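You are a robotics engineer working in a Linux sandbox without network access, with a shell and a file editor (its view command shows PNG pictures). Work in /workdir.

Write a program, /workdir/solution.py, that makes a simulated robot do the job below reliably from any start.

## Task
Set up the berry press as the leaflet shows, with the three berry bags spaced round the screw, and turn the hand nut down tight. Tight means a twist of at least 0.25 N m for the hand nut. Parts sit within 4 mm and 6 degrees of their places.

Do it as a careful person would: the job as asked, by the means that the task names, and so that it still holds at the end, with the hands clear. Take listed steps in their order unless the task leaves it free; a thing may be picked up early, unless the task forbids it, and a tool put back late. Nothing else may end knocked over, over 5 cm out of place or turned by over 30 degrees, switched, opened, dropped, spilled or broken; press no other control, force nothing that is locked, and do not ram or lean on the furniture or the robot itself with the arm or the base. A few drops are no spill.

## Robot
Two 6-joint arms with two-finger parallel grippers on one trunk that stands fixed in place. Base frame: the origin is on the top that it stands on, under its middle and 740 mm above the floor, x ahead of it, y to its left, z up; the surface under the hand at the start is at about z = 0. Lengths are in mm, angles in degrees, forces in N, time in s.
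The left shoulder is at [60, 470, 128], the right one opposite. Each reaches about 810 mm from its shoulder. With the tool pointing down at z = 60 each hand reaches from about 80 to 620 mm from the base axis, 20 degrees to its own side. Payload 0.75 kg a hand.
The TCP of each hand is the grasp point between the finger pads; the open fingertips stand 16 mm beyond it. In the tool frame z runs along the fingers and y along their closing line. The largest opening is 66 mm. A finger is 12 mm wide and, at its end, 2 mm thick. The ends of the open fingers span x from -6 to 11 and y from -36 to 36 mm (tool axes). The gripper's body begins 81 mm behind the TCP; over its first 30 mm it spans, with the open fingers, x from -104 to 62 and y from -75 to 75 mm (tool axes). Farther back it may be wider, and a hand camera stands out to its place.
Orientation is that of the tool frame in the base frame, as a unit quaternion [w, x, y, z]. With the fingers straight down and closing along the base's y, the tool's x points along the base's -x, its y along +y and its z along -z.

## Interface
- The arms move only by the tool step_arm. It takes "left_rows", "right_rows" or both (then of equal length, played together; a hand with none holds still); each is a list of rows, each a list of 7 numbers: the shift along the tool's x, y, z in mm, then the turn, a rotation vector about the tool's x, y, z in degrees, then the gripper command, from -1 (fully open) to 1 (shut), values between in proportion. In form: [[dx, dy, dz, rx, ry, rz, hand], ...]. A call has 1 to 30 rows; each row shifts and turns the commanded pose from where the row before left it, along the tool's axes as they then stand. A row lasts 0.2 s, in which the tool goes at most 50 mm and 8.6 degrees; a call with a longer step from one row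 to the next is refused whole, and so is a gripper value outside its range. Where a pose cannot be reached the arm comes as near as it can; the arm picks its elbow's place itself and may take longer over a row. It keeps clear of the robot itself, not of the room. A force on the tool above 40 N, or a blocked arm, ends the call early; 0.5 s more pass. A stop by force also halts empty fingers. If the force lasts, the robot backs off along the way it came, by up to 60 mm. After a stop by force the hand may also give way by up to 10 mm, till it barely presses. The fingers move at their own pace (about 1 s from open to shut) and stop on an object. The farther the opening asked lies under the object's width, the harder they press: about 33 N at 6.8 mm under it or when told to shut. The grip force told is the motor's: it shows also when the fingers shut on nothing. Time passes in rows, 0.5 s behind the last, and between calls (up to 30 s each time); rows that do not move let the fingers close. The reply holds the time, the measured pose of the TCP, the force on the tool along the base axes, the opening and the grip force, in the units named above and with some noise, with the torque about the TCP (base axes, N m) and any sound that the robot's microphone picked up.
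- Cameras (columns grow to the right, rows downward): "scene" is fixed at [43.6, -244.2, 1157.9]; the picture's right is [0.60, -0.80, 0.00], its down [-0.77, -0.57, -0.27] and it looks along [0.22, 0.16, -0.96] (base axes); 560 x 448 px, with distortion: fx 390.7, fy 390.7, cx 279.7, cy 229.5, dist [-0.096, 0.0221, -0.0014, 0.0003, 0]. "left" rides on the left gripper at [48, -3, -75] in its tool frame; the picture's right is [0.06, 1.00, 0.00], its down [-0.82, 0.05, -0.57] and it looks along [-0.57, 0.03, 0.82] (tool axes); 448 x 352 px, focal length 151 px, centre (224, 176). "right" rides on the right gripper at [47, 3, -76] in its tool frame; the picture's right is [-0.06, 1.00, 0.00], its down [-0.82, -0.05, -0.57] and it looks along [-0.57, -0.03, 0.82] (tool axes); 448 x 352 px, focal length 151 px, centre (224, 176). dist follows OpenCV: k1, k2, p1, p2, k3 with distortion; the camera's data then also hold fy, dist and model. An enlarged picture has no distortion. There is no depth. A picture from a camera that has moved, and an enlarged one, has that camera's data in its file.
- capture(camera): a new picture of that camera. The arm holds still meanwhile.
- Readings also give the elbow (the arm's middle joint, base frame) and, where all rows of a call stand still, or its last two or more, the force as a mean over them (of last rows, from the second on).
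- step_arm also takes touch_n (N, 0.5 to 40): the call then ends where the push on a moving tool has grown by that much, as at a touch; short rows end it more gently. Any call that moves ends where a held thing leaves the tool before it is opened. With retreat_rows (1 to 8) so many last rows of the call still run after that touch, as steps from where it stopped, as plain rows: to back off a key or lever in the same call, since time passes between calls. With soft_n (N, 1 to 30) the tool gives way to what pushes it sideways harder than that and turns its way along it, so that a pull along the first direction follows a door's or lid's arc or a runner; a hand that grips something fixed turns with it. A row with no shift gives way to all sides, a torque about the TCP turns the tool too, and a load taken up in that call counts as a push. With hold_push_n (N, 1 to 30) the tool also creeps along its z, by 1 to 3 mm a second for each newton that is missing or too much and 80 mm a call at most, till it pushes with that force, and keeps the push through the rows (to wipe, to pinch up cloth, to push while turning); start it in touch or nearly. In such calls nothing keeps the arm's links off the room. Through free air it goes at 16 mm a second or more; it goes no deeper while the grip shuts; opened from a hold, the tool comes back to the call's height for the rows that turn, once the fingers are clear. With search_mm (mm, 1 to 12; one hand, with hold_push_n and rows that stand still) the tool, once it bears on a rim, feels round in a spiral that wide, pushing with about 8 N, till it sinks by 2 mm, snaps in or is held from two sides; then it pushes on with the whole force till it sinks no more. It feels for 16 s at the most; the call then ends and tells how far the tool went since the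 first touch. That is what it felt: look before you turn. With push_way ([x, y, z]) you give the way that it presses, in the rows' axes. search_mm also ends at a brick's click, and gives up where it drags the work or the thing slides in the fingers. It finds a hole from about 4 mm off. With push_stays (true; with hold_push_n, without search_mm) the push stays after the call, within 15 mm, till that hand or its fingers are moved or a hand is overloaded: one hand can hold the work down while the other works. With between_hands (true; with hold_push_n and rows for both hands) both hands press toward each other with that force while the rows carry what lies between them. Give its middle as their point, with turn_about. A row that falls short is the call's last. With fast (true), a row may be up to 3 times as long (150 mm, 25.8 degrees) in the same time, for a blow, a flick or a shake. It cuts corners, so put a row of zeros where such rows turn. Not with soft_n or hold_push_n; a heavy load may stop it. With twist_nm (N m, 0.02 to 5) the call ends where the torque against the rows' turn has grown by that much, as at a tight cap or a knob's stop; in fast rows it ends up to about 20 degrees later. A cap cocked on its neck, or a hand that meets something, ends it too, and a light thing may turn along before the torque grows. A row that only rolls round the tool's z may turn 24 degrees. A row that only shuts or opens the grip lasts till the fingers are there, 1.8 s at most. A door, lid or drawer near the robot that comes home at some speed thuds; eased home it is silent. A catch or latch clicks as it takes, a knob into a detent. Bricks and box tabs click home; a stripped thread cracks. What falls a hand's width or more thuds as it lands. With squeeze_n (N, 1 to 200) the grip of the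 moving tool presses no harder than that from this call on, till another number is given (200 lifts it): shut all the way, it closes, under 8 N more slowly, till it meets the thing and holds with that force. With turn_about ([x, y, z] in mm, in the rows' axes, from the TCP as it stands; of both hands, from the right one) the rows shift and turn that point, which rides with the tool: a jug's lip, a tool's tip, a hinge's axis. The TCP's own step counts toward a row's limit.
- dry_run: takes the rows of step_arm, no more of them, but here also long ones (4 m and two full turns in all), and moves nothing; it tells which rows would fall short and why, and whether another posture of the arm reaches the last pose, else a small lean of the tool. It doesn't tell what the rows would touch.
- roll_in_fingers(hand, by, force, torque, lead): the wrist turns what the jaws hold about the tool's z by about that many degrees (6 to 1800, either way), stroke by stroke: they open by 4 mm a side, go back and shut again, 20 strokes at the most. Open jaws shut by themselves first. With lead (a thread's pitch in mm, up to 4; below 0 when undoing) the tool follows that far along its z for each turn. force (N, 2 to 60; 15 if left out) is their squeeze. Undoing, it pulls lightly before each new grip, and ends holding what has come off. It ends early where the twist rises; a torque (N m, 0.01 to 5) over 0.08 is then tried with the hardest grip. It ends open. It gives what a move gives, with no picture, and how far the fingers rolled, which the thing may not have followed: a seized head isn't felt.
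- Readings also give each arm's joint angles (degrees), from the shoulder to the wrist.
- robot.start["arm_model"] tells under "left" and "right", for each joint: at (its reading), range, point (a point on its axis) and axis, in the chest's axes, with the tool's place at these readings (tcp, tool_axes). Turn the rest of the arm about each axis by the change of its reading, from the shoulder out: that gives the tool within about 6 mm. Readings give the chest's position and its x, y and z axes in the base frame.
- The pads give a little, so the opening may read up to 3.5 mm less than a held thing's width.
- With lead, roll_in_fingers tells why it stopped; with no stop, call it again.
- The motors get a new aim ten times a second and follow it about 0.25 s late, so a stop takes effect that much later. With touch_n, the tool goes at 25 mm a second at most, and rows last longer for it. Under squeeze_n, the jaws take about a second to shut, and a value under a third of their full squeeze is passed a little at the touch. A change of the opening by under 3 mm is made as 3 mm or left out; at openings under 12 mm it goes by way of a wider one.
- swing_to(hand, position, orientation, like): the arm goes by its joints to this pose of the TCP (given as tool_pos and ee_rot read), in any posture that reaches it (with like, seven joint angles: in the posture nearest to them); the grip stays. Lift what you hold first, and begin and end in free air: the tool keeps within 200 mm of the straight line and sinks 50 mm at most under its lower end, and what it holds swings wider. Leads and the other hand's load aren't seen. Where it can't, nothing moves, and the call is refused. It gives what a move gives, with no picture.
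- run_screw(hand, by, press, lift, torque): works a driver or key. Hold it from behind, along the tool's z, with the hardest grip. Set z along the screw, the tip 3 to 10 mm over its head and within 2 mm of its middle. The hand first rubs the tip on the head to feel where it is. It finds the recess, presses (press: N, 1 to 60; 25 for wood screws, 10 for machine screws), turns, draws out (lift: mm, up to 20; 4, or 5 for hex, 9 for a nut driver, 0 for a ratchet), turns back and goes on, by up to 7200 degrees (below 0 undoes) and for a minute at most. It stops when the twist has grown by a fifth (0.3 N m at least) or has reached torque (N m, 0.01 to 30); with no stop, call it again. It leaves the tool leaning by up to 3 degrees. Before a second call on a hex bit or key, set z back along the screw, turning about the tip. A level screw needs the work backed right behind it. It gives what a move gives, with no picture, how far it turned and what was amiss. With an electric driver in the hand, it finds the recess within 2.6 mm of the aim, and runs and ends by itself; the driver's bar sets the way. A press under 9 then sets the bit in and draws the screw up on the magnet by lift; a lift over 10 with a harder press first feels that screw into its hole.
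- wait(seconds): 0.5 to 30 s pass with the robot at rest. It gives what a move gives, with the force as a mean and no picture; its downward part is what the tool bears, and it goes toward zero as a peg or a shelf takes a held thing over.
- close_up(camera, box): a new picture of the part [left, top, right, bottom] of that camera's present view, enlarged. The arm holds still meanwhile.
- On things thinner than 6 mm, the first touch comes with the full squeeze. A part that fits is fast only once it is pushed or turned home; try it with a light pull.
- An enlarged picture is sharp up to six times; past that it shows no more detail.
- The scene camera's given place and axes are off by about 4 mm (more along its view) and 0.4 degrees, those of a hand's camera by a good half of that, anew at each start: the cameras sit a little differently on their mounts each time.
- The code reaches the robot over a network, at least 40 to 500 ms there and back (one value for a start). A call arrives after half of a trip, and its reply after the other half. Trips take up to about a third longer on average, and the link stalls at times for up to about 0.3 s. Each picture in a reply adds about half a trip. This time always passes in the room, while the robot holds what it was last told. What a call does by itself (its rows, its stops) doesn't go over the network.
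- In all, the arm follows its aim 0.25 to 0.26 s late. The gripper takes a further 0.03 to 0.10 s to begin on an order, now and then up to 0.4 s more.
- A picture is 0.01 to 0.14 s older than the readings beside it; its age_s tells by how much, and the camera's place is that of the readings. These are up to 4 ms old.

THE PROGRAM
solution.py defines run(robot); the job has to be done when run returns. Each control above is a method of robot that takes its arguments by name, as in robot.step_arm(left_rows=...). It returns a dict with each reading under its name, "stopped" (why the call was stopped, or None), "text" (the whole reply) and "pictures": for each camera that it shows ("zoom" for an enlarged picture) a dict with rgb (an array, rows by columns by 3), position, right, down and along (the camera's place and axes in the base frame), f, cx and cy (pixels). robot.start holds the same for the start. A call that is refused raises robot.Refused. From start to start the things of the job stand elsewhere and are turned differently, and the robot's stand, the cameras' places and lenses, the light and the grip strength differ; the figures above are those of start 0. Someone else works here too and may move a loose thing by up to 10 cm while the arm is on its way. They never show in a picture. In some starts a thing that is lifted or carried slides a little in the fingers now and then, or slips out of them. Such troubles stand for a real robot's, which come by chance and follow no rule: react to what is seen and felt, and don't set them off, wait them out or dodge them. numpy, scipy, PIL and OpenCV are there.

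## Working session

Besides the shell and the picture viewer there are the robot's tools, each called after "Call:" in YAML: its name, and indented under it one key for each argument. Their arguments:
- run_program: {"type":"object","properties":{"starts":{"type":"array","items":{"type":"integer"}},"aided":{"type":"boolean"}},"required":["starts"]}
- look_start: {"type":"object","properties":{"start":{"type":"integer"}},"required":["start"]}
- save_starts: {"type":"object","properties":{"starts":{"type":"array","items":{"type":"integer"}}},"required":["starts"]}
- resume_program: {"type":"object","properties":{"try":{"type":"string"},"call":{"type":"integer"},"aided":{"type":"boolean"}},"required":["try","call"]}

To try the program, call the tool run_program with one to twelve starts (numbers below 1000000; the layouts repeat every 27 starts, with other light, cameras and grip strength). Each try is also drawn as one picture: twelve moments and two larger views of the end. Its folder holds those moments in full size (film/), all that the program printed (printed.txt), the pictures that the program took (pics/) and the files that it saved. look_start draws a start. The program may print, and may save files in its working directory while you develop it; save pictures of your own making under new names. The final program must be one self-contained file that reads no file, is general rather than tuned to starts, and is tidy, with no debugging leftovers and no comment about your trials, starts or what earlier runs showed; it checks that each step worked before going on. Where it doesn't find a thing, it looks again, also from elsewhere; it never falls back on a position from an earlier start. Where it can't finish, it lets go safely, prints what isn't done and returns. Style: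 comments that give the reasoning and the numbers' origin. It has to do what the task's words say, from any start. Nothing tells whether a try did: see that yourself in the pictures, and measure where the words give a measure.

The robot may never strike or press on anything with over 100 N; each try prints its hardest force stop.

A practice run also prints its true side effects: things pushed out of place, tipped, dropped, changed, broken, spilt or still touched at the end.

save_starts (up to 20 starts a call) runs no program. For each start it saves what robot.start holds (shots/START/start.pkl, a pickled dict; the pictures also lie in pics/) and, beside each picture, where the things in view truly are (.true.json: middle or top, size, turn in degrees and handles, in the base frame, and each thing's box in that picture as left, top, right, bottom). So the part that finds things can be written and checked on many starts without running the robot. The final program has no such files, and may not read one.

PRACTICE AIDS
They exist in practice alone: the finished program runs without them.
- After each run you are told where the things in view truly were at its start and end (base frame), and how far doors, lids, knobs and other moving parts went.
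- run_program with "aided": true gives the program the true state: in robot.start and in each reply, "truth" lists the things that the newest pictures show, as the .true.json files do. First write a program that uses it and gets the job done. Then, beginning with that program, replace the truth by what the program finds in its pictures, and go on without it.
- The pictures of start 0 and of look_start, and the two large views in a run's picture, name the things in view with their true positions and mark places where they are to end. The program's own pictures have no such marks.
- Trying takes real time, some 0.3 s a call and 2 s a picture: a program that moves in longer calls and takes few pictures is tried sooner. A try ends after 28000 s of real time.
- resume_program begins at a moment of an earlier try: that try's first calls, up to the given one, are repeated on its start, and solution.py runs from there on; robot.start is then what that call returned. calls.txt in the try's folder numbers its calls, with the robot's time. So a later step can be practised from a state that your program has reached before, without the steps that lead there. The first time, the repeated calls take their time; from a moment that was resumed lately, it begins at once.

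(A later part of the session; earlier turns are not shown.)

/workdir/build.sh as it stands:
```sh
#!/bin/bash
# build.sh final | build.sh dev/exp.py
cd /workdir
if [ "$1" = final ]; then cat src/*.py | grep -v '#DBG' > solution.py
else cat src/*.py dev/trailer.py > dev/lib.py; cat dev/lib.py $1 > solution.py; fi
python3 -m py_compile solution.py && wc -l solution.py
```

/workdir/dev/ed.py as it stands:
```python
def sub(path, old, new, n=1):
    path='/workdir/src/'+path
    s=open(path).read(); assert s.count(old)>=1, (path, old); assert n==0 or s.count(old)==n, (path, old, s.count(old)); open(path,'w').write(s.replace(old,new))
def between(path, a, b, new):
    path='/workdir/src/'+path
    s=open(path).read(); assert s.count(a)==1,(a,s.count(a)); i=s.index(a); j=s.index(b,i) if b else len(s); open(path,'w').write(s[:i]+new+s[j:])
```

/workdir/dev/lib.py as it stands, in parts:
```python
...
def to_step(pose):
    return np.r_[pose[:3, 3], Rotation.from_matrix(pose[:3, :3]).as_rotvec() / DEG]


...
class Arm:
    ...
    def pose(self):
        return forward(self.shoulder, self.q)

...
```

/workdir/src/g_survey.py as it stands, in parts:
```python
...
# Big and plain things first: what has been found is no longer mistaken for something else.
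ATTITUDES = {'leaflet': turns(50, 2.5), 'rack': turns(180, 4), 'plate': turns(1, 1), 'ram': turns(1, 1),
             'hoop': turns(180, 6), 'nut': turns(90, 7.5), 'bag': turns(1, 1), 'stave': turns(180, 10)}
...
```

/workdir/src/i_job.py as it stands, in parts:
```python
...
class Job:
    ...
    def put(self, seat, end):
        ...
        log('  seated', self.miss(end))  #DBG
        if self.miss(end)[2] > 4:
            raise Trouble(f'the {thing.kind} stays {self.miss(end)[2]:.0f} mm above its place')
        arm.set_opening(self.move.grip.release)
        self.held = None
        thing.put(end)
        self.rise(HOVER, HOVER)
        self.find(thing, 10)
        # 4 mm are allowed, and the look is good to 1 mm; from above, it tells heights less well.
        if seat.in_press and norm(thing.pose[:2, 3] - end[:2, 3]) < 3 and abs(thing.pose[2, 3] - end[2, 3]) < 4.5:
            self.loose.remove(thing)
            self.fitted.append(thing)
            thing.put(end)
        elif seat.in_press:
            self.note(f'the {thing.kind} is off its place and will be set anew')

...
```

```bash
cd /workdir; sed -i "s/'rack': turns(180, 4)/'rack': turns(180, 2)/" src/g_survey.py; awk '/MOVE hoop/{f=1} /CHECKPOINT 15/{f=0} f' runs/047_start10/log.txt | sed -E 's/ +/ /g' | cut -c1-170; grep rms runs/047_start10/log.txt | awk '{print $(NF-5),$(NF-4),$(NF-3),$(NF-2),$(NF-1),$NF}'; awk '/^\[230 /{f=1} /CHECKPOINT 04/{f=0} f' runs/047_start5/log.txt | sed -E 's/ +/ /g' | cut -c1-170 | head -50; cat dev/t_true.py; cat src/f_calib.py | sed -n 1,200p | grep -n "def spout" -A22
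```

```text
[614 988 1046] MOVE hoop [ 240. -449. 7.] right ([23.0, -70.0, 12.0], -162, 0) 0 11.2 False
[617 996 1053] found 0.26 [-8.68 -8.47 0.87 0. 0.05 0.52] T[ 20 -44 0]
[617 996 1053] MISHAP the hoop is not seen where it should be
[719 1082 1156] survey 5 of 5 []
[719 1082 1156] things leaflet [619. -4. 128.] rack [367. 171. 12.] ram [ 440. -295. 28.] hoop [ 282. -532. 7.] nut [ 66. -158. 12.]
[719 1082 1156] MOVE hoop [ 282. -532. 7.] right ([23.0, -70.0, 12.0], -162, 0) 0 11.0 False
[721 1097 1168] found 0.81 [ 0.87 -0.74 0.3 -0.1 0.17 -0.25] T[ 2 -1 0]
[723 1100 1170] miss [1. 0.9 0.66]
[724 1101 1171] gap 2.9 32.7 [ 0.69 0.7 -0.63]
[728 1111 1184] in hand 0.85 [ 4.03 0.42 6.63 0.91 -0.53 0. ] T[ 2 -1 2]
[730 1113 1186] in hand 0.88 [-0.53 0.77 -0.97 -0.15 0.76 0.02] T[ 3 -1 1]
[731 1113 1187] pan 0.69 83 [-0.12 0.01 0.19]
[733 1118 1191] miss [0.5 0.05 9.5 ]
[734 1119 1193] entry [ 0.62 0.44 -8.05]
[735 1121 1196] seated [ 1.25 0.79 -1. ]
[738 1123 1202] found 0.90 [-1.23 1.29 -0.17 0.07 0.1 -3.96] T[ 3 -1 0]
-2.59 -1.52 -1.89 -2.01 -0.03 -0.02
[230 411 365] found 0.85 [ 1.15 0.04 -0.17 -0. 0.09 0.01] T[ 5 -1 0]
[230 411 365] CHECKPOINT 03 230
[230 411 366] MOVE bag [160. 89. 25.] right ([0, 0, 31], 0, 20) 1 2.2 False
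[233 421 373] found 0.80 [-2.05 0.27 0.07 0.1 0.06 0.03] T[5 1 0]
[235 424 375] miss [-0.99 0.58 -1.56]
[236 427 377] gap 41.9 3.6 [-0.91 -0.03 -3.75]
[239 434 385] in hand 0.77 [-0.05 0.73 -0.69 -0.18 0.73 -0.01] T[5 1 0] tilt 1/2
[241 437 387] in hand 0.77 [-0.12 0.15 0.29 -0.57 -0.1 0.21] T[5 0 0]
[242 437 388] pan 0.85 121 [-0.4 -0.47 -0.12]
[244 442 392] miss [-0.48 -0.46 8. ]
[245 445 394] miss [-0.35 -1.21 8.05]
[246 448 397] miss [ 0.45 -0.08 10.8 ]
[247 450 400] seated [1.21 2.07 0.35]
[250 454 404] found 0.83 [ 1.06 -3.93 2.05 -0.23 0.04 -0.06] T[ 4 1 -2]
[250 454 404] MISHAP the bag is off its place and will be set anew
[250 454 404] CHECKPOINT 03 250
[250 454 405] MOVE bag [361. -14. 76.] right ([0, 0, 31], 0, 20) 1 8.1 False
[252 457 407] found 0.81 [-0.11 0.19 0.43 0.1 -0.05 0.04] T[ 4 1 -2]
[254 461 409] miss [ 1.23 0.27 -1.2 ]
[255 463 412] gap 41.9 3.7 [ 1.29 -0.02 -2.68]
[258 470 419] in hand 0.79 [-0.31 0.7 1.63 -0.37 0.8 0.04] T[5 0 0]
[260 472 422] in hand 0.76 [ 0.07 0.17 -0.05 -0.1 0.16 0.03] T[5 0 0]
[261 472 423] pan 0.83 95 [-0.6 -0.23 0.25]
[263 477 429] miss [-1.2 -0.11 8.14]
[264 480 431] miss [0.17 0.02 8.91]
[265 482 434] seated [0.49 0.01 0.79]
[268 485 437] found 0.85 [-0.02 -2.07 2.19 0.09 -0.09 0.02] T[ 5 1 -2]
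import sys,glob,os
sys.path.insert(0,'/workdir/dev')
from lib import *
import lib
for pat in sys.argv[1:]:
  for run in sorted(glob.glob('/workdir/runs/%s*'%pat)):
    out=[]
    for ck in ('04','05','06','07','08'):
        f=run+'/ck_%s.pkl'%ck
        if not os.path.exists(f): continue
        calls,t,truth,state=lib._U(open(f,'rb')).load()
        pan=[t for t in truth if t['name']=='press pan']
        if not pan: continue
        pan=pan[0]; d=(pan['yaw']-90)*DEG; u=np.array([np.cos(d),np.sin(d)]); axis=np.array(pan['centre'][:2])-10*u
        for b in truth:
            if 'bag' in b['name'] and norm(b['centre'][:2]-axis)<60:
                v=b['centre'][:2]-axis; a=bearing(v)-(pan['yaw']-90); k=round(a/120)
                out.append((k%3,round(norm(v)-35.5,1),round(wrap(a,120)*DEG*35.5,1)))
        if len(set(o[0] for o in out))==3: break
    print(run[-12:], sorted({o[0]:o for o in out}.values()))
63:    def spout(self):
64-        """The pan's pose with x along the spout: the one place beside the rim that is red from all sides."""
65-        return self.pan @ rz(36 * np.argmax(self.red_spouts[0] / (self.red_spouts[1] + 6)))
66-
67-    def _adopt(self, values):
68-        for arm, own in zip(self.arms, values[:-3].reshape(len(self.arms), -1)):
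69-            arm.offset, arm.mount = own[:6], arm.told_mount @ from_step(own[6:12])
70-            arm.shoulder = SHOULDER[arm.side] @ from_step(np.r_[own[12:], 0])
71-        self.pan = self.first @ at(*values[-3:-1]) @ rz(values[-1])
72-
73-    def misses(self):
74-        back = inv(self.pan @ PLATFORM)
75-        return np.array([to_step(back @ forward(arm.shoulder, reading + arm.offset) @ arm.mount @ seen)
76-                         for arm, reading, seen in self.sightings])
77-
78-    def solve(self):
79-        def residuals(values):
80-            self._adopt(values)
81-            misses = (self.misses() / [0.4, 0.4, 0.7, 0.2, 0.2, 0.15]).ravel()     # what a good fit leaves
82-            return np.r_[misses / (1 + (misses / 3) ** 2) ** 0.25, values / self.spread]
83-        self.values = least_squares(residuals, self.values, x_scale=self.spread.clip(max=10), max_nfev=25, ftol=1e-4).x
84-        self._adopt(self.values)
85-
```

```bash
cd /workdir; python3 - <<'EOF'
import sys; sys.path.insert(0,'/workdir/dev')
from ed import *
sub('i_job.py',"""        # 4 mm are allowed, and the look is good to 1 mm; from above, it tells heights less well.
        if seat.in_press and norm(thing.pose[:2, 3] - end[:2, 3]) < 3 and abs(thing.pose[2, 3] - end[2, 3]) < 4.5:
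""","""        # 4 mm and 6 degrees are allowed, and the look is good to 1 mm and 1 degree. From above, it tells heights less well.
        off = to_step(inv(end) @ thing.pose)
        if seat.in_press and norm(off[:2]) < 3 and abs(off[2]) < 4.5 and (norm(off[3:]) < 4.5 or seat.kind == 'nut'):
""")
EOF
./build.sh dev/x_none.py; cp -r src dev/src_048
```

```text
1914 solution.py
```

Call:
run_program:
  starts: [0,5,13,6,9,14]
  aided: true

```text
start 0: the program ran to its end; ended at 1372 s after 840 calls; force stops 0; side effects: none; picture: runs/048_start0/film.png
truly, at the start (base frame, mm): press pan middle [287.0, -86.0, 85.0], turned -99.0 degrees; drain plate middle [570.0, -397.0, 10.0], turned -9.0 degrees; berry bag middle [474.0, 40.0, 25.0], turned -90.0 degrees; berry bag middle [470.0, 147.0, 25.0], turned -45.0 degrees; stave middle [147.0, 97.0, 54.0], turned -104.0 degrees; stave middle [227.0, 231.0, 54.0], turned -57.0 degrees; stave middle [282.0, 250.0, 54.0], turned 133.0 degrees; stave middle [485.0, 225.0, 54.0], turned 1.0 degrees; stave middle [107.0, 233.0, 54.0], turned -170.0 degrees; stave middle [231.0, 82.0, 54.0], turned -79.0 degrees; stave middle [297.0, 379.0, 54.0], turned -156.0 degrees; stave middle [252.0, 128.0, 54.0], turned 26.0 degrees; stave middle [68.0, 298.0, 54.0], turned 167.0 degrees; stave middle [204.0, 128.0, 54.0], turned 111.0 degrees; hoop middle [258.0, -500.0, 8.0], turned -147.0 degrees; ram middle [407.0, -296.0, 28.0], turned -94.0 degrees
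truly, at the end (base frame, mm): press pan middle [287.0, -86.0, 85.0], turned -99.0 degrees; drain plate middle [296.0, -87.0, 56.0], turned 42.0 degrees; berry bag middle [310.0, -118.0, 74.0], turned -54.0 degrees; berry bag middle [240.0, 93.0, 20.0], turned -153.0 degrees; berry bag middle [321.0, -61.0, 74.0], turned 35.0 degrees; stave middle [147.0, 97.0, 54.0], turned -104.0 degrees; stave middle [227.0, 231.0, 54.0], turned -57.0 degrees; stave middle [282.0, 250.0, 54.0], turned 133.0 degrees; stave middle [485.0, 225.0, 54.0], turned 1.0 degrees; stave middle [107.0, 233.0, 54.0], turned -170.0 degrees; stave middle [148.0, 145.0, 7.0], turned 152.0 degrees; stave middle [297.0, 379.0, 54.0], turned -156.0 degrees; stave middle [253.0, 129.0, 54.0], turned 30.0 degrees; stave middle [68.0, 298.0, 54.0], turned 167.0 degrees; stave middle [166.0, 191.0, 7.0], turned -61.0 degrees; hoop middle [258.0, -500.0, 8.0], turned -147.0 degrees
Mishap: the left arm was stopped: stopped in row 12 (left hand): the held thing left the tool; the commanded pose is now the measured one.
Mishap: no bag is found that an arm can bring to its place.
Mishap: no bag is found that an arm can bring to its place.
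Mishap: no bag is found that an arm can bring to its place.
Mishap: no bag is found that an arm can bring to its place.
Not done: bag, stave, hoop, ram, nut, tightening the nut. Reason: too many tries have brought nothing.

start 5: the program ran to its end; ended at 1693 s after 882 calls; force stops 1, the hardest at 40 N; side effects: none; picture: runs/048_start5/film.png
truly, at the start (base frame, mm): press pan middle [335.0, 16.0, 85.0], turned -91.0 degrees; drain plate middle [591.0, -391.0, 10.0], turned 164.0 degrees; berry bag middle [130.0, -7.0, 25.0], turned -153.0 degrees; berry bag middle [132.0, 141.0, 25.0], turned -90.0 degrees; berry bag middle [208.0, 225.0, 25.0], turned 83.0 degrees; stave middle [255.0, 318.0, 54.0], turned 160.0 degrees; stave middle [438.0, 448.0, 54.0], turned 77.0 degrees; stave middle [482.0, 351.0, 54.0], turned -70.0 degrees; stave middle [497.0, 207.0, 54.0], turned -160.0 degrees; stave middle [316.0, 427.0, 54.0], turned -20.0 degrees; stave middle [335.0, 483.0, 54.0], turned 0.0 degrees; stave middle [514.0, 299.0, 54.0], turned 127.0 degrees; stave middle [72.0, 253.0, 54.0], turned 159.0 degrees; stave middle [19.0, 153.0, 54.0], turned -39.0 degrees; stave middle [232.0, 167.0, 54.0], turned -97.0 degrees; hoop middle [300.0, -311.0, 8.0], turned -68.0 degrees
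truly, at the end (base frame, mm): press pan middle [335.0, 16.0, 85.0], turned -91.0 degrees; drain plate middle [345.0, 16.0, 56.0], turned 155.0 degrees; berry bag middle [364.0, 47.0, 74.0], turned -136.0 degrees; berry bag middle [310.0, 16.0, 74.0], turned -147.0 degrees; berry bag middle [365.0, -14.0, 74.0], turned 103.0 degrees; stave middle [291.0, -23.0, 84.0], turned -145.0 degrees; stave middle [365.0, -48.0, 84.0], turned -73.0 degrees; stave middle [399.0, -24.0, 84.0], turned 143.0 degrees; stave middle [324.0, -48.0, 84.0], turned -109.0 degrees; stave middle [291.0, 56.0, 84.0], turned -36.0 degrees; stave middle [325.0, 79.0, 84.0], turned -73.0 degrees; stave middle [400.0, 55.0, 84.0], turned 36.0 degrees; stave middle [278.0, 17.0, 84.0], turned 179.0 degrees; stave middle [411.0, 15.0, 84.0], turned -1.0 degrees; stave middle [366.0, 79.0, 84.0], turned -108.0 degrees; hoop middle [345.0, 16.0, 128.0], turned -92.0 degrees
Mishap: the left arm was stopped: stopped in row 5 (left hand): the force on the tool passed its limit at 40 N (the readings are from after the stop); the commanded pose is now the measured one.
Mishap: a stroke was stopped with the nut still above the ram.
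Mishap: a stroke was stopped with the nut still above the ram.
Mishap: a stroke was stopped with the nut still above the ram.
Mishap: a stroke was stopped, but the nut is not tight yet.

start 13: the program ran to its end; ended at 1240 s after 661 calls; force stops 0; side effects: none; picture: runs/048_start13/film.png
truly, at the start (base frame, mm): press pan middle [330.0, 100.0, 85.0], turned -90.0 degrees; drain plate middle [488.0, -215.0, 10.0], turned -8.0 degrees; berry bag middle [148.0, 151.0, 25.0], turned -121.0 degrees; berry bag middle [94.0, 226.0, 25.0], turned 89.0 degrees; berry bag middle [236.0, 416.0, 25.0], turned 16.0 degrees; stave middle [419.0, 545.0, 54.0], turned -111.0 degrees; stave middle [482.0, 417.0, 54.0], turned -14.0 degrees; stave middle [475.0, 498.0, 54.0], turned 138.0 degrees; stave middle [285.0, 263.0, 54.0], turned -16.0 degrees; stave middle [379.0, 234.0, 54.0], turned 83.0 degrees; stave middle [247.0, 500.0, 54.0], turned -177.0 degrees; stave middle [304.0, 480.0, 54.0], turned 97.0 degrees; stave middle [492.0, 174.0, 54.0], turned -165.0 degrees; stave middle [247.0, 318.0, 54.0], turned 84.0 degrees; stave middle [41.0, 313.0, 7.0], turned 127.0 degrees; hoop middle [191.0, -238.0, 8.0], turned 39.0 degrees
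truly, at the end (base frame, mm): press pan middle [330.0, 100.0, 85.0], turned -90.0 degrees; drain plate middle [339.0, 101.0, 56.0], turned 63.0 degrees; berry bag middle [358.0, 68.0, 74.0], turned -118.0 degrees; berry bag middle [304.0, 100.0, 74.0], turned -120.0 degrees; stave middle [361.0, 164.0, 84.0], turned -108.0 degrees; stave middle [286.0, 139.0, 84.0], turned 144.0 degrees; stave middle [319.0, 38.0, 84.0], turned -108.0 degrees; stave middle [286.0, 61.0, 84.0], turned 36.0 degrees; stave middle [394.0, 61.0, 84.0], turned -36.0 degrees; stave middle [319.0, 164.0, 84.0], turned -72.0 degrees; stave middle [360.0, 37.0, 84.0], turned 108.0 degrees; stave middle [407.0, 100.0, 84.0], turned 180.0 degrees; stave middle [394.0, 139.0, 84.0], turned 36.0 degrees; stave middle [273.0, 101.0, 84.0], turned 0.0 degrees; hoop middle [341.0, 101.0, 128.0], turned 87.0 degrees; ram middle [340.0, 100.0, 127.0], turned 135.0 degrees

start 6: the program ran to its end; ended at 3917 s after 2582 calls; force stops 0; side effects: none; picture: runs/048_start6/film.png
truly, at the start (base frame, mm): press pan middle [330.0, 0.0, 85.0], turned -90.0 degrees; drain plate middle [505.0, -362.0, 10.0], turned 75.0 degrees; berry bag middle [216.0, 210.0, 25.0], turned 86.0 degrees; berry bag middle [274.0, 334.0, 25.0], turned 9.0 degrees; berry bag middle [72.0, 72.0, 25.0], turned 156.0 degrees; stave middle [221.0, 150.0, 54.0], turned -123.0 degrees; stave middle [440.0, 418.0, 54.0], turned -153.0 degrees; stave middle [269.0, 391.0, 54.0], turned 108.0 degrees; stave middle [167.0, 348.0, 54.0], turned -135.0 degrees; stave middle [336.0, 466.0, 54.0], turned -116.0 degrees; stave middle [490.0, 273.0, 54.0], turned -99.0 degrees; stave middle [482.0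, 157.0, 54.0], turned -93.0 degrees; stave middle [489.0, 232.0, 54.0], turned -97.0 degrees; stave middle [265.0, 465.0, 54.0], turned 76.0 degrees; hoop middle [255.0, -385.0, 8.0], turned -113.0 degrees; ram middle [435.0, -178.0, 28.0], turned -93.0 degrees
truly, at the end (base frame, mm): press pan middle [330.0, 0.0, 85.0], turned -90.0 degrees; drain plate middle [341.0, -1.0, 56.0], turned 137.0 degrees; berry bag middle [306.0, -4.0, 74.0], turned 146.0 degrees; berry bag middle [359.0, 30.0, 74.0], turned -144.0 degrees; berry bag middle [358.0, -33.0, 74.0], turned 124.0 degrees; stave middle [407.0, -1.0, 84.0], turned 180.0 degrees; stave middle [395.0, -39.0, 84.0], turned 144.0 degrees; stave middle [361.0, 63.0, 84.0], turned -108.0 degrees; stave middle [273.0, -1.0, 84.0], turned 0.0 degrees; stave middle [394.0, 39.0, 84.0], turned -144.0 degrees; stave middle [361.0, -64.0, 84.0], turned 108.0 degrees; stave middle [286.0, -40.0, 84.0], turned -144.0 degrees; stave middle [320.0, -64.0, 84.0], turned -108.0 degrees; stave middle [285.0, 40.0, 84.0], turned 144.0 degrees; stave middle [322.0, 63.0, 64.0], turned -34.0 degrees; hoop middle [255.0, -385.0, 8.0], turned -113.0 degrees
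Mishap: the right arm was stopped: stopped in row 8 (right hand): the held thing left the tool; the commanded pose is now the measured one.
Mishap: the stave has slid too far in the fingers.
Mishap: the stave has slid too far in the fingers.
Mishap: no stave is found that an arm can bring to its place.
Mishap: no stave is found that an arm can bring to its place.
Mishap: no stave is found that an arm can bring to its place.
Mishap: the stave is not seen where it should be.
Mishap: no stave is found that an arm can bring to its place.
Not done: stave, hoop, ram, nut, tightening the nut. Reason: too many tries have brought nothing.

start 9: the program ran to its end; ended at 1177 s after 694 calls; force stops 0; side effects: none; picture: runs/048_start9/film.png
truly, at the start (base frame, mm): press pan middle [350.0, -5.0, 85.0], turned -87.0 degrees; drain plate middle [602.0, -384.0, 10.0], turned 157.0 degrees; berry bag middle [127.0, 243.0, 25.0], turned 98.0 degrees; berry bag middle [159.0, -23.0, 25.0], turned -21.0 degrees; berry bag middle [299.0, 438.0, 25.0], turned 125.0 degrees; stave middle [467.0, 152.0, 54.0], turned -52.0 degrees; stave middle [495.0, 206.0, 54.0], turned 92.0 degrees; stave middle [265.0, 145.0, 54.0], turned 0.0 degrees; stave middle [213.0, 298.0, 54.0], turned -2.0 degrees; stave middle [217.0, 173.0, 54.0], turned -90.0 degrees; stave middle [68.0, 117.0, 54.0], turned 158.0 degrees; stave middle [280.0, 227.0, 54.0], turned -82.0 degrees; stave middle [191.0, 411.0, 54.0], turned 140.0 degrees; stave middle [199.0, 225.0, 54.0], turned -24.0 degrees; stave middle [439.0, -192.0, 54.0], turned -173.0 degrees; hoop middle [284.0, -362.0, 8.0], turned 63.0 degrees
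truly, at the end (base frame, mm): press pan middle [349.0, -5.0, 85.0], turned -87.0 degrees; drain plate middle [359.0, -4.0, 56.0], turned -172.0 degrees; berry bag middle [323.0, -6.0, 74.0], turned 103.0 degrees; berry bag middle [375.0, 28.0, 74.0], turned -34.0 degrees; berry bag middle [377.0, -36.0, 74.0], turned 71.0 degrees; stave middle [304.0, 32.0, 84.0], turned -33.0 degrees; stave middle [342.0, -69.0, 84.0], turned 75.0 degrees; stave middle [383.0, -67.0, 84.0], turned -70.0 degrees; stave middle [415.0, -41.0, 84.0], turned 147.0 degrees; stave middle [411.0, 37.0, 84.0], turned -141.0 degrees; stave middle [426.0, -2.0, 84.0], turned -177.0 degrees; stave middle [307.0, -47.0, 84.0], turned -141.0 degrees; stave middle [336.0, 58.0, 84.0], turned -70.0 degrees; stave middle [377.0, 59.0, 84.0], turned 74.0 degrees; stave middle [293.0, -8.0, 84.0], turned -177.0 degrees; hoop middle [358.0, -6.0, 128.0], turned 90.0 degrees

start 14: the program ran to its end; ended at 1213 s after 710 calls; force stops 0; side effects: none; picture: runs/048_start14/film.png
truly, at the start (base frame, mm): press pan middle [325.0, -124.0, 85.0], turned -94.0 degrees; drain plate middle [620.0, -439.0, 10.0], turned 36.0 degrees; berry bag middle [233.0, 74.0, 25.0], turned 79.0 degrees; berry bag middle [478.0, 317.0, 25.0], turned -9.0 degrees; berry bag middle [71.0, 84.0, 25.0], turned -124.0 degrees; stave middle [109.0, 226.0, 54.0], turned 119.0 degrees; stave middle [133.0, 171.0, 54.0], turned -6.0 degrees; stave middle [245.0, 164.0, 54.0], turned -80.0 degrees; stave middle [268.0, 18.0, 54.0], turned -93.0 degrees; stave middle [142.0, -80.0, 54.0], turned -88.0 degrees; stave middle [493.0, 160.0, 54.0], turned 60.0 degrees; stave middle [111.0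, 288.0, 54.0], turned -80.0 degrees; stave middle [500.0, -11.0, 54.0], turned -31.0 degrees; stave middle [325.0, 349.0, 54.0], turned -160.0 degrees; stave middle [464.0, 233.0, 54.0], turned 37.0 degrees; hoop middle [304.0, -525.0, 8.0], turned 166.0 degrees
truly, at the end (base frame, mm): press pan middle [324.0, -125.0, 85.0], turned -94.0 degrees; drain plate middle [334.0, -125.0, 56.0], turned 153.0 degrees; berry bag middle [348.0, -158.0, 74.0], turned 168.0 degrees; stave middle [391.0, -91.0, 84.0], turned -148.0 degrees; stave middle [351.0, -191.0, 84.0], turned -76.0 degrees; stave middle [309.0, -188.0, 84.0], turned 68.0 degrees; stave middle [360.0, -64.0, 84.0], turned -112.0 degrees; stave middle [268.0, -121.0, 84.0], turned -3.0 degrees; stave middle [400.0, -130.0, 84.0], turned -4.0 degrees; stave middle [282.0, -83.0, 84.0], turned 140.0 degrees; stave middle [385.0, -168.0, 84.0], turned -40.0 degrees; stave middle [318.0, -60.0, 84.0], turned 104.0 degrees; stave middle [278.0, -162.0, 84.0], turned -148.0 degrees; hoop middle [333.0, -125.0, 128.0], turned -95.0 degrees; ram middle [334.0, -126.0, 127.0], turned -47.0 degrees; hand nut middle [334.0, -126.0, 167.0], turned 175.0 degrees
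```

```bash
cd /workdir; awk '/CHECKPOINT 03/{f=1} f' runs/048_start0/log.txt | sed -E 's/ +/ /g' | cut -c1-260 | head -40; echo; awk '/CHECKPOINT 11/{f=1} f' runs/048_start6/log.txt | grep -vE "miss \[|pan 0|CHECKPOINT|entry|gap " | sed -E 's/ +/ /g' | cut -c1-170 | head -90
```

```text
[212 326 318] CHECKPOINT 03 212
[212 326 318] MOVE bag [466. 141. 25.] left ([0, 0, 31], 0, 20) 0 2.4 False
[214 331 323] found 0.83 [-0.3 0.83 -0.55 0.07 -0.04 -0.01] T[5 5 1]
[216 334 326] miss [ 0.87 -0.14 -0.19]
[217 337 327] gap 41.4 3.1 [ 0.59 -0.17 -2.19]
[219 344 335] SOUND heard thud
[219 344 335] MISHAP the left arm was stopped: stopped in row 12 (left hand): the held thing left the tool; the commanded pose is now the measured one
[229 362 352] in press 0.27 [-20.31 1.52 8.19 1.25 -7.56 0.27] T[ 33 -28 -8] tilt 0/8
[328 461 465] found bag 1.33 0.75 [234.16 89.51 20.01] lean 92
[328 461 471] found stave 0.24 0.83 [160.58 189.97 7.82] lean 91
[328 461 471] found stave 0.19 0.78 [142.44 144.24 7.37] lean 90
[328 461 471] survey 16 of 16 [[234.0, 90.0, 20.0], [161.0, 190.0, 8.0], [142.0, 144.0, 7.0]]
[346 524 536] found bag 1.54 0.67 [233.66 90.15 21.64] lean 94
[346 524 543] found stave 0.22 0.77 [160.48 189.96 7.26] lean 90
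[346 524 543] found stave 0.17 0.77 [142.35 143.98 7.36] lean 90
[346 524 543] survey 16 of 16 [[234.0, 90.0, 22.0], [160.0, 190.0, 7.0], [142.0, 144.0, 7.0]]
[346 524 543] things leaflet [638. 82. 129.] rack [365. 165. 12.] ram [ 395. -301. 29.] hoop [ 244. -503. 7.] nut [ 213. -261. 14.] stave [247. 126. 55.] stave [141. 95. 55.] stave [481. 219. 55.] stave [103. 232. 55.] stave [223. 228. 55.] stave [294. 375. 55
[346 524 544] MISHAP no bag is found that an arm can bring to its place
[449 660 681] found bag 1.30 0.73 [234.17 89.49 20.32] lean 91
[449 660 689] found stave 0.24 0.78 [160.54 189.89 7.17] lean 91
[449 660 689] found stave 0.18 0.74 [142.62 144.24 7.36] lean 91
[449 660 689] survey 16 of 16 [[234.0, 89.0, 20.0], [161.0, 190.0, 7.0], [143.0, 144.0, 7.0]]
[468 726 760] found bag 1.51 0.63 [233.39 89.78 21.1 ] lean 94
[468 726 767] found stave 0.22 0.79 [160.6 189.98 7.34] lean 90
[468 726 767] found stave 0.17 0.78 [142.5 144.02 7.46] lean 90
[468 726 767] survey 16 of 16 [[233.0, 90.0, 21.0], [161.0, 190.0, 7.0], [142.0, 144.0, 7.0]]
[468 726 767] things leaflet [638. 81. 129.] rack [365. 165. 12.] ram [ 395. -300. 29.] hoop [ 244. -503. 7.] nut [ 213. -262. 14.] stave [247. 126. 55.] stave [481. 219. 55.] stave [103. 232. 55.] stave [141. 95. 55.] stave [295. 375. 55.] stave [223. 228. 55
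[468 726 767] MISHAP no bag is found that an arm can bring to its place
[571 862 904] found bag 1.35 0.74 [234.2 89.3 20.29] lean 92
[571 862 911] found stave 0.23 0.78 [160.68 189.78 7.33] lean 91
[571 862 911] found stave 0.19 0.76 [142.45 144.05 7.22] lean 90
[571 862 911] survey 16 of 16 [[234.0, 89.0, 20.0], [161.0, 190.0, 7.0], [142.0, 144.0, 7.0]]
[590 926 987] found bag 1.55 0.64 [233.88 90.04 20.35] lean 95
[590 926 994] found stave 0.21 0.77 [160.44 190.13 7.04] lean 90
[590 926 994] found stave 0.18 0.76 [142.27 144.04 6.92] lean 90
[590 926 994] survey 16 of 16 [[234.0, 90.0, 20.0], [160.0, 190.0, 7.0], [142.0, 144.0, 7.0]]
[590 926 994] things leaflet [640. 81. 129.] rack [365. 165. 12.] ram [ 395. -300. 28.] hoop [ 244. -503. 7.] nut [ 213. -261. 14.] stave [481. 219. 55.] stave [247. 126. 55.] stave [141. 95. 55.] stave [103. 232. 55.] stave [295. 375. 55.] stave [223. 228. 55
[590 926 995] MISHAP no bag is found that an arm can bring to its place
[693 1063 1135] found bag 1.34 0.72 [234.23 89.5 20.45] lean 91
[693 1063 1141] found stave 0.24 0.76 [160.61 190.02 7.45] lean 91

[731 1186 1353] MOVE stave [485. 272. 55.] left ([0, 0, 79], 90, 10) 1 2.8 False
[733 1188 1355] found 0.94 [-0.12 -1.12 0.35 0.17 -0.08 0.42] T[ 6 1 -1]
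[741 1203 1368] in hand 0.92 [-0.61 0.28 0.09 -0.29 -0.42 -0.15] T[8 1 0]
[743 1204 1370] in hand 0.90 [ 0.06 -0.01 -0.11 0.04 -0.02 -0.01] T[8 1 0]
[750 1216 1384] seated [-0.05 0.15 -0.68]
[753 1218 1388] found 0.95 [ 0.42 -1. -0.04 0.02 0.02 -0.03] T[ 8 1 -1]
[753 1218 1388] MOVE stave [483. 231. 55.] left ([0, 0, 79], 90, 0) 8 0.5 False
[755 1222 1391] found 0.93 [ 0.49 -0.58 0.39 0.14 -0.15 0.46] T[ 6 1 -1]
[763 1238 1406] in hand 0.89 [-0.63 0.33 -0.23 0.57 -0.26 -0.19] T[ 7 2 -1]
[765 1240 1409] in hand 0.51 [-0.41 0.33 -0.02 0.19 -0.91 -1.08] T[4 5 2] tilt 9/1
[777 1260 1447] in hand 0.46 [-0.39 0.12 -5.01 0.77 2.53 -0.22] T[ 6 1 17] tilt 3/3
[789 1283 1488] in hand 0.56 [-3.59 -0.08 0.91 -0.68 38.74 1.22] T[-1 0 21] tilt 3/39
[789 1283 1488] MISHAP the stave has slid too far in the fingers
[895 1377 1614] found stave 0.13 0.71 [118.58 269.74 17.61] lean 90
[895 1377 1617] survey 6 of 7 [[119.0, 270.0, 18.0], [136.0, 270.0, 17.0], [278.0, 659.0, 15.0], [165.0, -78.0, 17.0], [162.0, -135.0, 6.0], [165.0, -58.0, 17.0], [164.0,
[928 1469 1712] found stave 0.12 0.81 [117.49 269.51 15.94] lean 90
[928 1469 1715] survey 6 of 7 [[117.0, 270.0, 16.0], [135.0, 270.0, 16.0], [135.0, -610.0, 16.0], [137.0, -608.0, 26.0], [87.0, 673.0, 55.0], [162.0, 228.0, 26.0], [756.0
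[1045 1618 1898] survey 5 of 7 [[117.0, 269.0, 16.0], [136.0, 269.0, 17.0], [161.0, 230.0, 17.0], [153.0, 270.0, 15.0], [162.0, 228.0, 27.0], [129.0, 244.0, 18.0], [187.0
[1065 1695 1999] survey 5 of 7 [[117.0, 269.0, 16.0], [136.0, 269.0, 17.0], [760.0, 233.0, 25.0], [161.0, 230.0, 17.0], [153.0, 270.0, 15.0], [162.0, 228.0, 27.0], [138.0
[1065 1695 2046] survey 5 of 7 [[117.0, 269.0, 16.0], [136.0, 269.0, 17.0], [760.0, 233.0, 25.0], [161.0, 230.0, 17.0], [153.0, 270.0, 15.0], [162.0, 228.0, 27.0], [138.0
[1065 1695 2047] things leaflet [627. 35. 129.] rack [363. 269. 11.] ram [ 430. -179. 28.] hoop [ 251. -387. 7.] nut [125. -20. 11.] stave [117. 270. 16.]
[1065 1695 2047] MOVE stave [117. 270. 16.] left ([0, 0, 79], 90, -30) 8 10.9 False
[1067 1730 2070] found 0.88 [ 2.04 -0.1 3.86 -0.23 -0.15 0.45] T[11 2 1] tilt 90/90
[1075 1748 2087] in hand 0.92 [-0.25 0.21 2.2 0.2 0.07 -0.23] T[ 7 1 -1]
[1077 1750 2090] in hand 0.59 [ 7.81 0.29 14.87 -0.93 -30.07 0.52] T[3 6 6] tilt 9/29
[1077 1750 2090] MISHAP the stave has slid too far in the fingers
[1182 1842 2215] found stave 0.15 0.87 [120.51 248.47 15.6 ] lean 90
[1182 1842 2219] survey 6 of 7 [[121.0, 248.0, 16.0], [137.0, 259.0, 18.0], [278.0, 658.0, 16.0], [133.0, -618.0, 5.0], [229.0, 657.0, 55.0], [166.0, -79.0, 19.0], [163.0
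[1217 1944 2321] found stave 0.14 0.87 [119.66 247.52 16.33] lean 90
[1217 1944 2324] survey 6 of 7 [[120.0, 248.0, 16.0], [136.0, 258.0, 15.0], [585.0, 654.0, 55.0]]
[1316 2052 2458] found stave 0.15 0.88 [119.44 248.05 14.9 ] lean 90
[1316 2052 2461] survey 6 of 7 [[119.0, 248.0, 15.0], [136.0, 258.0, 15.0], [519.0, -114.0, 25.0]]
[1322 2091 2525] found stave 0.15 0.88 [119.44 248.05 14.9 ] lean 90
[1322 2091 2528] survey 6 of 7 [[119.0, 248.0, 15.0], [136.0, 258.0, 15.0]]
[1322 2091 2569] found stave 0.15 0.88 [119.44 248.05 14.9 ] lean 90
[1322 2091 2572] survey 6 of 7 [[119.0, 248.0, 15.0], [136.0, 258.0, 15.0]]
[1322 2091 2573] things leaflet [631. 33. 129.] rack [363. 269. 14.] ram [ 430. -179. 28.] hoop [ 251. -387. 6.] nut [125. -20. 11.] stave [119. 248. 15.]
[1322 2091 2573] MOVE stave [119. 248. 15.] left ([0, 0, 79], 90, -30) 9 9.6 False
[1325 2129 2599] found 0.83 [ 0.75 0.41 3.44 -0.07 -0.08 0.4 ] T[10 3 2] tilt 90/90
[1331 2140 2609] in hand 0.88 [ 0.1 0.24 0.48 -0.05 -0.19 0.04] T[ 7 3 -2]
[1333 2142 2611] in hand 0.85 [-0.01 0.05 -0.01 -0.09 -0.05 -0.09] T[ 6 2 -1]
[1341 2156 2638] seated [ 0.44 -0.74 -0.35]
[1344 2158 2642] found 0.91 [-0.41 -0.01 0.74 0.07 -0.81 0.16] T[ 7 2 -2]
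[1344 2158 2642] MISHAP no stave is found that an arm can bring to its place
[1446 2239 2753] survey 5 of 6 [[212.0, 657.0, 15.0], [282.0, 658.0, 15.0], [133.0, -616.0, 5.0], [162.0, -159.0, 6.0], [166.0, -94.0, 17.0], [141.0, -164.0, 17.0], [166.
[1479 2321 2847] survey 5 of 6 [[131.0, 47.0, 5.0], [510.0, -99.0, 24.0], [87.0, 681.0, 55.0], [547.0, 656.0, 55.0]]
[1594 2468 3018] survey 5 of 6 []
[1594 2468 3058] survey 5 of 6 []
[1594 2468 3099] survey 5 of 6 []
[1594 2468 3100] things leaflet [628. 35. 129.] rack [364. 269. 12.] ram [ 430. -180. 28.] hoop [ 251. -387. 6.] nut [125. -20. 11.]
[1594 2468 3100] MISHAP no stave is found that an arm can bring to its place
[1694 2575 3222] survey 5 of 6 [[282.0, 658.0, 15.0], [134.0, -615.0, 9.0], [166.0, -90.0, 18.0], [263.0, 657.0, 55.0], [232.0, 657.0, 55.0], [165.0, -65.0, 15.0], [166.0
[1730 2681 3322] survey 5 of 6 [[675.0, 681.0, 55.0], [510.0, -98.0, 23.0], [576.0, 655.0, 55.0], [-20.0, 197.0, 25.0]]
[1842 2815 3482] survey 5 of 6 []
[1842 2815 3523] survey 5 of 6 []
[1842 2815 3564] survey 5 of 6 []
[1842 2815 3565] things leaflet [625. 35. 128.] rack [364. 269. 12.] ram [ 429. -179. 28.] hoop [ 251. -387. 6.] nut [125. -21. 11.]
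[1842 2815 3565] MISHAP no stave is found that an arm can bring to its place
[1942 2921 3680] found stave 0.09 0.62 [281.54 657.16 15.59] lean 91
[1942 2921 3680] survey 6 of 6 [[282.0, 657.0, 16.0]]
[1949 2960 3734] survey 5 of 6 [[677.0, 681.0, 55.0], [280.0, 656.0, 18.0], [133.0, -617.0, 6.0], [142.0, -162.0, 17.0], [166.0, -94.0, 20.0], [166.0, -81.0, 17.0], [166.
[2068 3101 3895] survey 5 of 6 [[280.0, 658.0, 17.0], [280.0, 667.0, 7.0], [187.0, 626.0, 19.0]]
[2075 3145 3967] survey 5 of 6 []
[2075 3145 3968] things leaflet [625. 34. 128.] rack [364. 270. 11.] ram [ 430. -179. 27.] hoop [ 251. -387. 6.] nut [125. -20. 11.] stave [282. 657. 16.]
[2075 3145 3971] MOVE stave [282. 657. 16.] left ([0, 0, 79], 90, 60) [160. 60. 0.] 11.0 True
[2077 3179 3993] found 0.49 [-8.22 -0.15 -7.69 0.2 -0.44 2.98] T[ 33 -585 48] tilt 93/90
[2077 3179 3993] MISHAP the stave is not seen where it should be
[2179 3263 4097] survey 5 of 6 [[278.0, 657.0, 18.0], [279.0, 667.0, 7.0], [166.0, -61.0, 24.0], [162.0, -138.0, 5.0], [165.0, -80.0, 16.0], [164.0, 74.0, 18.0], [163.0, 
[2212 3363 4209] survey 5 of 6 [[135.0, -610.0, 17.0], [137.0, -608.0, 27.0]]
[2319 3488 4367] survey 5 of 6 []
[2319 3488 4418] survey 5 of 6 []
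[2319 3488 4467] survey 5 of 6 []
[2319 3488 4468] things leaflet [629. 34. 129.] rack [364. 268. 11.] ram [ 430. -179. 27.] hoop [ 251. -386. 6.] nut [125. -20. 11.]
[2319 3488 4468] MISHAP no stave is found that an arm can bring to its place
[2421 3596 4594] survey 5 of 6 [[279.0, 657.0, 18.0], [164.0, -77.0, 24.0], [165.0, -76.0, 17.0], [166.0, -63.0, 19.0], [166.0, -62.0, 26.0], [166.0, -37.0, 24.0], [164.0
[2455 3697 4702] survey 5 of 6 [[135.0, -610.0, 15.0], [132.0, 59.0, 10.0], [132.0, 46.0, 7.0], [164.0, 71.0, 16.0], [164.0, 69.0, 23.0], [131.0, 48.0, 24.0], [131.0, 32.
[2573 3844 4883] survey 5 of 6 [[519.0, -115.0, 25.0], [511.0, -98.0, 22.0]]
[2579 3882 4956] survey 5 of 6 []
[2579 3882 5003] survey 5 of 6 []
[2579 3882 5004] things leaflet [630. 34. 128.] rack [364. 269. 11.] ram [ 429. -179. 28.] hoop [ 251. -387. 6.] nut [125. -21. 12.]
[2579 3882 5004] GAVE UP too many tries have brought nothing
[2582 3917 5027] END False
```

View /workdir/runs/048_start0/film.png

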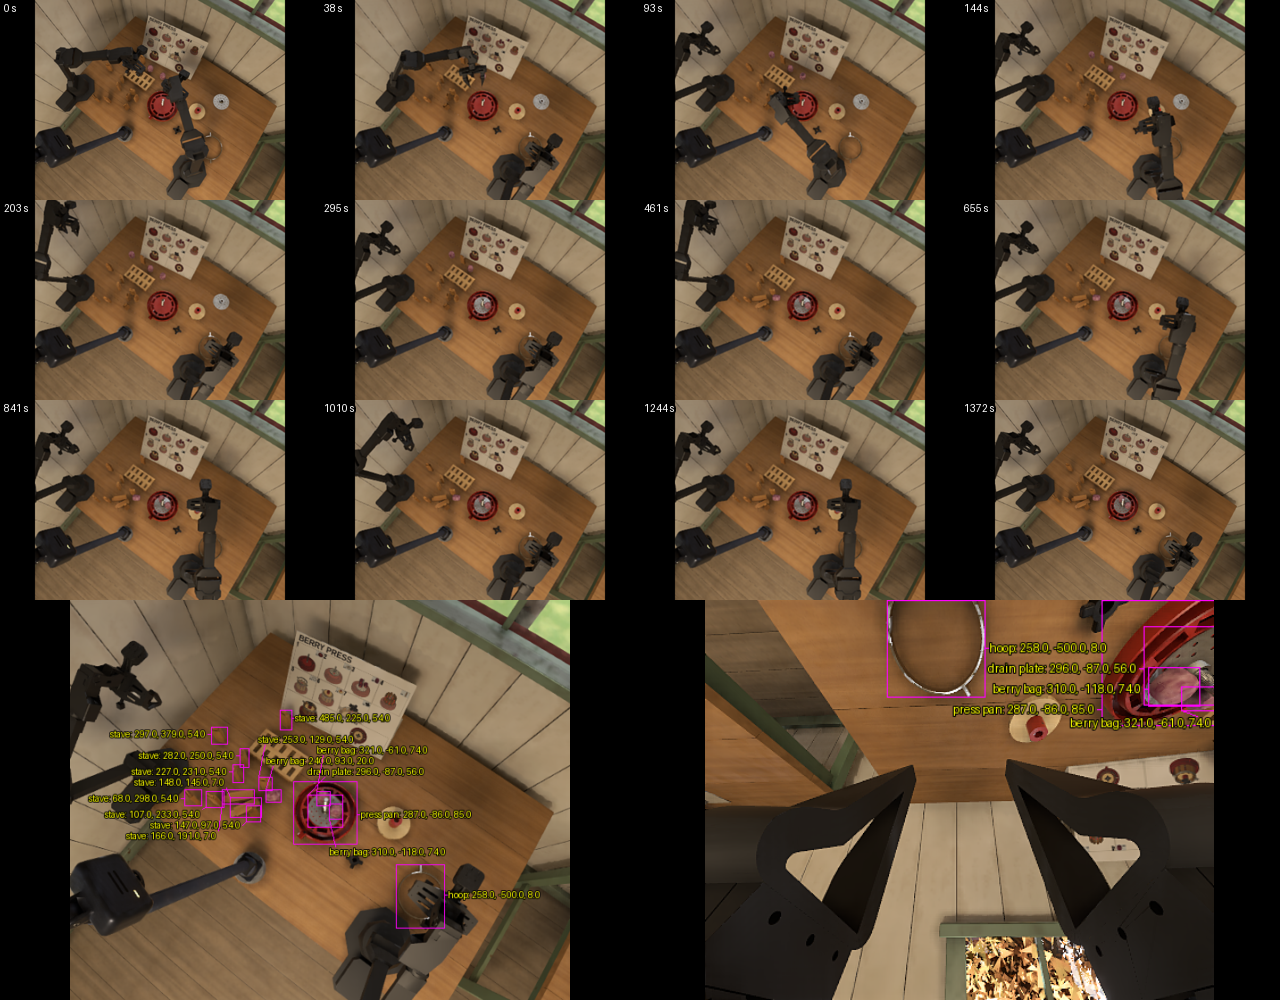

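```bash
cd /workdir; for f in runs/0[34]*/log.txt; do grep -B3 -E "MISHAP.*(left the tool|no longer)" $f | awk -v f=$f '{sub(/ +/," ")} /MISHAP/{print f, "|", prev, "|", substr($0,1,75)} !/SOUND/{prev=substr($0,1,40)}'; done; for r in runs/039* runs/040* runs/047* runs/048*; do echo -n "${r:5}:$(grep -c MOVE $r/log.txt) "; done; echo; grep -B12 -A12 "left the tool" runs/048_start6/log.txt | sed -E 's/ +/ /g' | cut -c1-200
```

```text
runs/039_start3/log.txt | [581 737 839]   gap 12.9 29.2 [1.08 0.72 | [582 740 841] MISHAP the left arm was stopped: stopped in row 6 (left hand)
runs/040_start11/log.txt | [589 879 963]   gap 3.3 33.0 [0.03 1.33  | [590 881 965] MISHAP the right arm was stopped: stopped in row 5 (right han
runs/040_start13/log.txt | [443 728 876]     miss [-6.04  4.02 27.  | [444 730 880] MISHAP the right arm was stopped: stopped in row 6 (right han
runs/047_start0/log.txt | [177 266 252]   gap 42.2 4.2 [-0.63 -0.9 | [178 270 255] MISHAP the right arm was stopped: stopped in row 9 (right han
runs/047_start13/log.txt | [302 540 542]   gap 13.1 24.3 [-0.01 -0. | [303 542 544] MISHAP the left arm was stopped: stopped in row 6 (left hand)
runs/047_start13/log.txt | [538 930 975]   gap 13.1 23.8 [ 0.48 -0. | [539 932 978] MISHAP the left arm was stopped: stopped in row 6 (left hand)
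runs/047_start13/log.txt | [654 1109 1185]   gap 13.1 23.9 [-0.97   | [655 1112 1187] MISHAP the left arm was stopped: stopped in row 5 (left han
runs/048_start0/log.txt | [217 337 327]   gap 41.4 3.1 [ 0.59 -0.1 | [219 344 335] MISHAP the left arm was stopped: stopped in row 12 (left hand
runs/048_start6/log.txt | [289 450 478]   gap 12.9 33.1 [ 0.07 -0. | [290 453 481] MISHAP the right arm was stopped: stopped in row 8 (right han
039_start1:19 039_start3:20 039_start4:17 039_start7:17 040_start11:20 040_start12:17 040_start13:6 040_start18:20 040_start2:22 040_start8:14 047_start0:14 047_start10:23 047_start13:23 047_start5:20 048_start0:4 048_start13:17 048_start14:21 048_start5:20 048_start6:19 048_start9:20 
[273 425 454] in hand 0.92 [-0.58 0.29 0.15 0.43 0.33 -0.24] T[7 1 0]
[275 427 456] in hand 0.91 [-0.02 0. -0. -0.01 0. -0.04] T[ 7 1 -1]
[276 427 456] pan 0.78 60 [-0.55 0.45 -1.13]
[278 431 460] miss [0.15 0.48 8.18]
[279 432 462] entry [ 0.17 1.22 -9.96]
[280 434 463] seated [ 0.17 -0.27 0.77]
[283 436 467] found 0.93 [-0.04 -0.1 1.71 0.05 -0.07 0.02] T[ 7 1 -2]
[283 436 467] CHECKPOINT 06 283
[283 436 468] MOVE stave [279. 38. 84.] right ([0, 0, 79], 90, 10) 3 3.2 False
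[286 446 475] found 0.94 [ 0.81 -0.96 2.26 -0.07 0.3 0.25] T[ 7 3 -2]
[288 449 477] miss [ 0.37 -0.45 -0.71]
[289 450 478] gap 12.9 33.1 [ 0.07 -0.45 -0.51]
[290 453 481] MISHAP the right arm was stopped: stopped in row 8 (right hand): the held thing left the tool; the commanded pose is now the measured one
[300 474 498] in press 0.52 [-3.25 -1.41 11.45 1.81 -4.14 5.61] T[ 44 72 -33] tilt 93/5
[300 474 500] in press 0.52 [-18.57 -5.36 1.32 -0.35 0.02 -2.74] T[103 -12 -2]
[300 474 501] in press 0.40 [ 0.66 -5.39 8.39 2.16 -8.68 0.41] T[86 17 -9] tilt 0/9
[300 474 502] in press 0.52 [-26.23 7.35 7.92 -3.74 -1.09 -0.86] T[38 -3 -9] tilt 0/4
[300 474 504] in press 0.48 [-15.35 -10.48 9.43 3.88 2.32 1.28] T[ 7 -23 -10] tilt 0/5
[300 474 505] in press 0.46 [-14.95 15.79 -0.54 1.39 1.28 -5.92] T[-50 32 -21] tilt 93/2
[300 474 507] in press 0.46 [-13.16 9.99 7.71 7.11 -5.18 -0.38] T[-28 27 -29] tilt 93/9
[300 474 508] in press 0.50 [-11.56 -0.21 8.52 1.26 -5.92 -3.88] T[ -1 27 -30] tilt 93/6
[300 474 510] in press 0.48 [-18.7 -5.17 8.76 5.22 4.38 -3.58] T[ 21 36 -30] tilt 93/7
[397 556 614] survey 13 of 14 [[280.0, 658.0, 16.0], [377.0, 674.0, 16.0], [165.0, -91.0, 16.0], [166.0, -65.0, 25.0], [165.0, -81.0, 17.0], [164.0, -103.0, 14.0], [166.0, -79.0, 25.0], [162.0, -156.0
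[430 644 714] survey 13 of 14 [[135.0, -610.0, 16.0], [162.0, 25.0, 5.0], [184.0, 118.0, 18.0], [164.0, 70.0, 17.0], [164.0, 84.0, 18.0]]
[554 796 889] survey 13 of 14 [[136.0, -610.0, 18.0], [187.0, 627.0, 17.0], [187.0, 595.0, 16.0], [337.0, -606.0, 18.0]]
```

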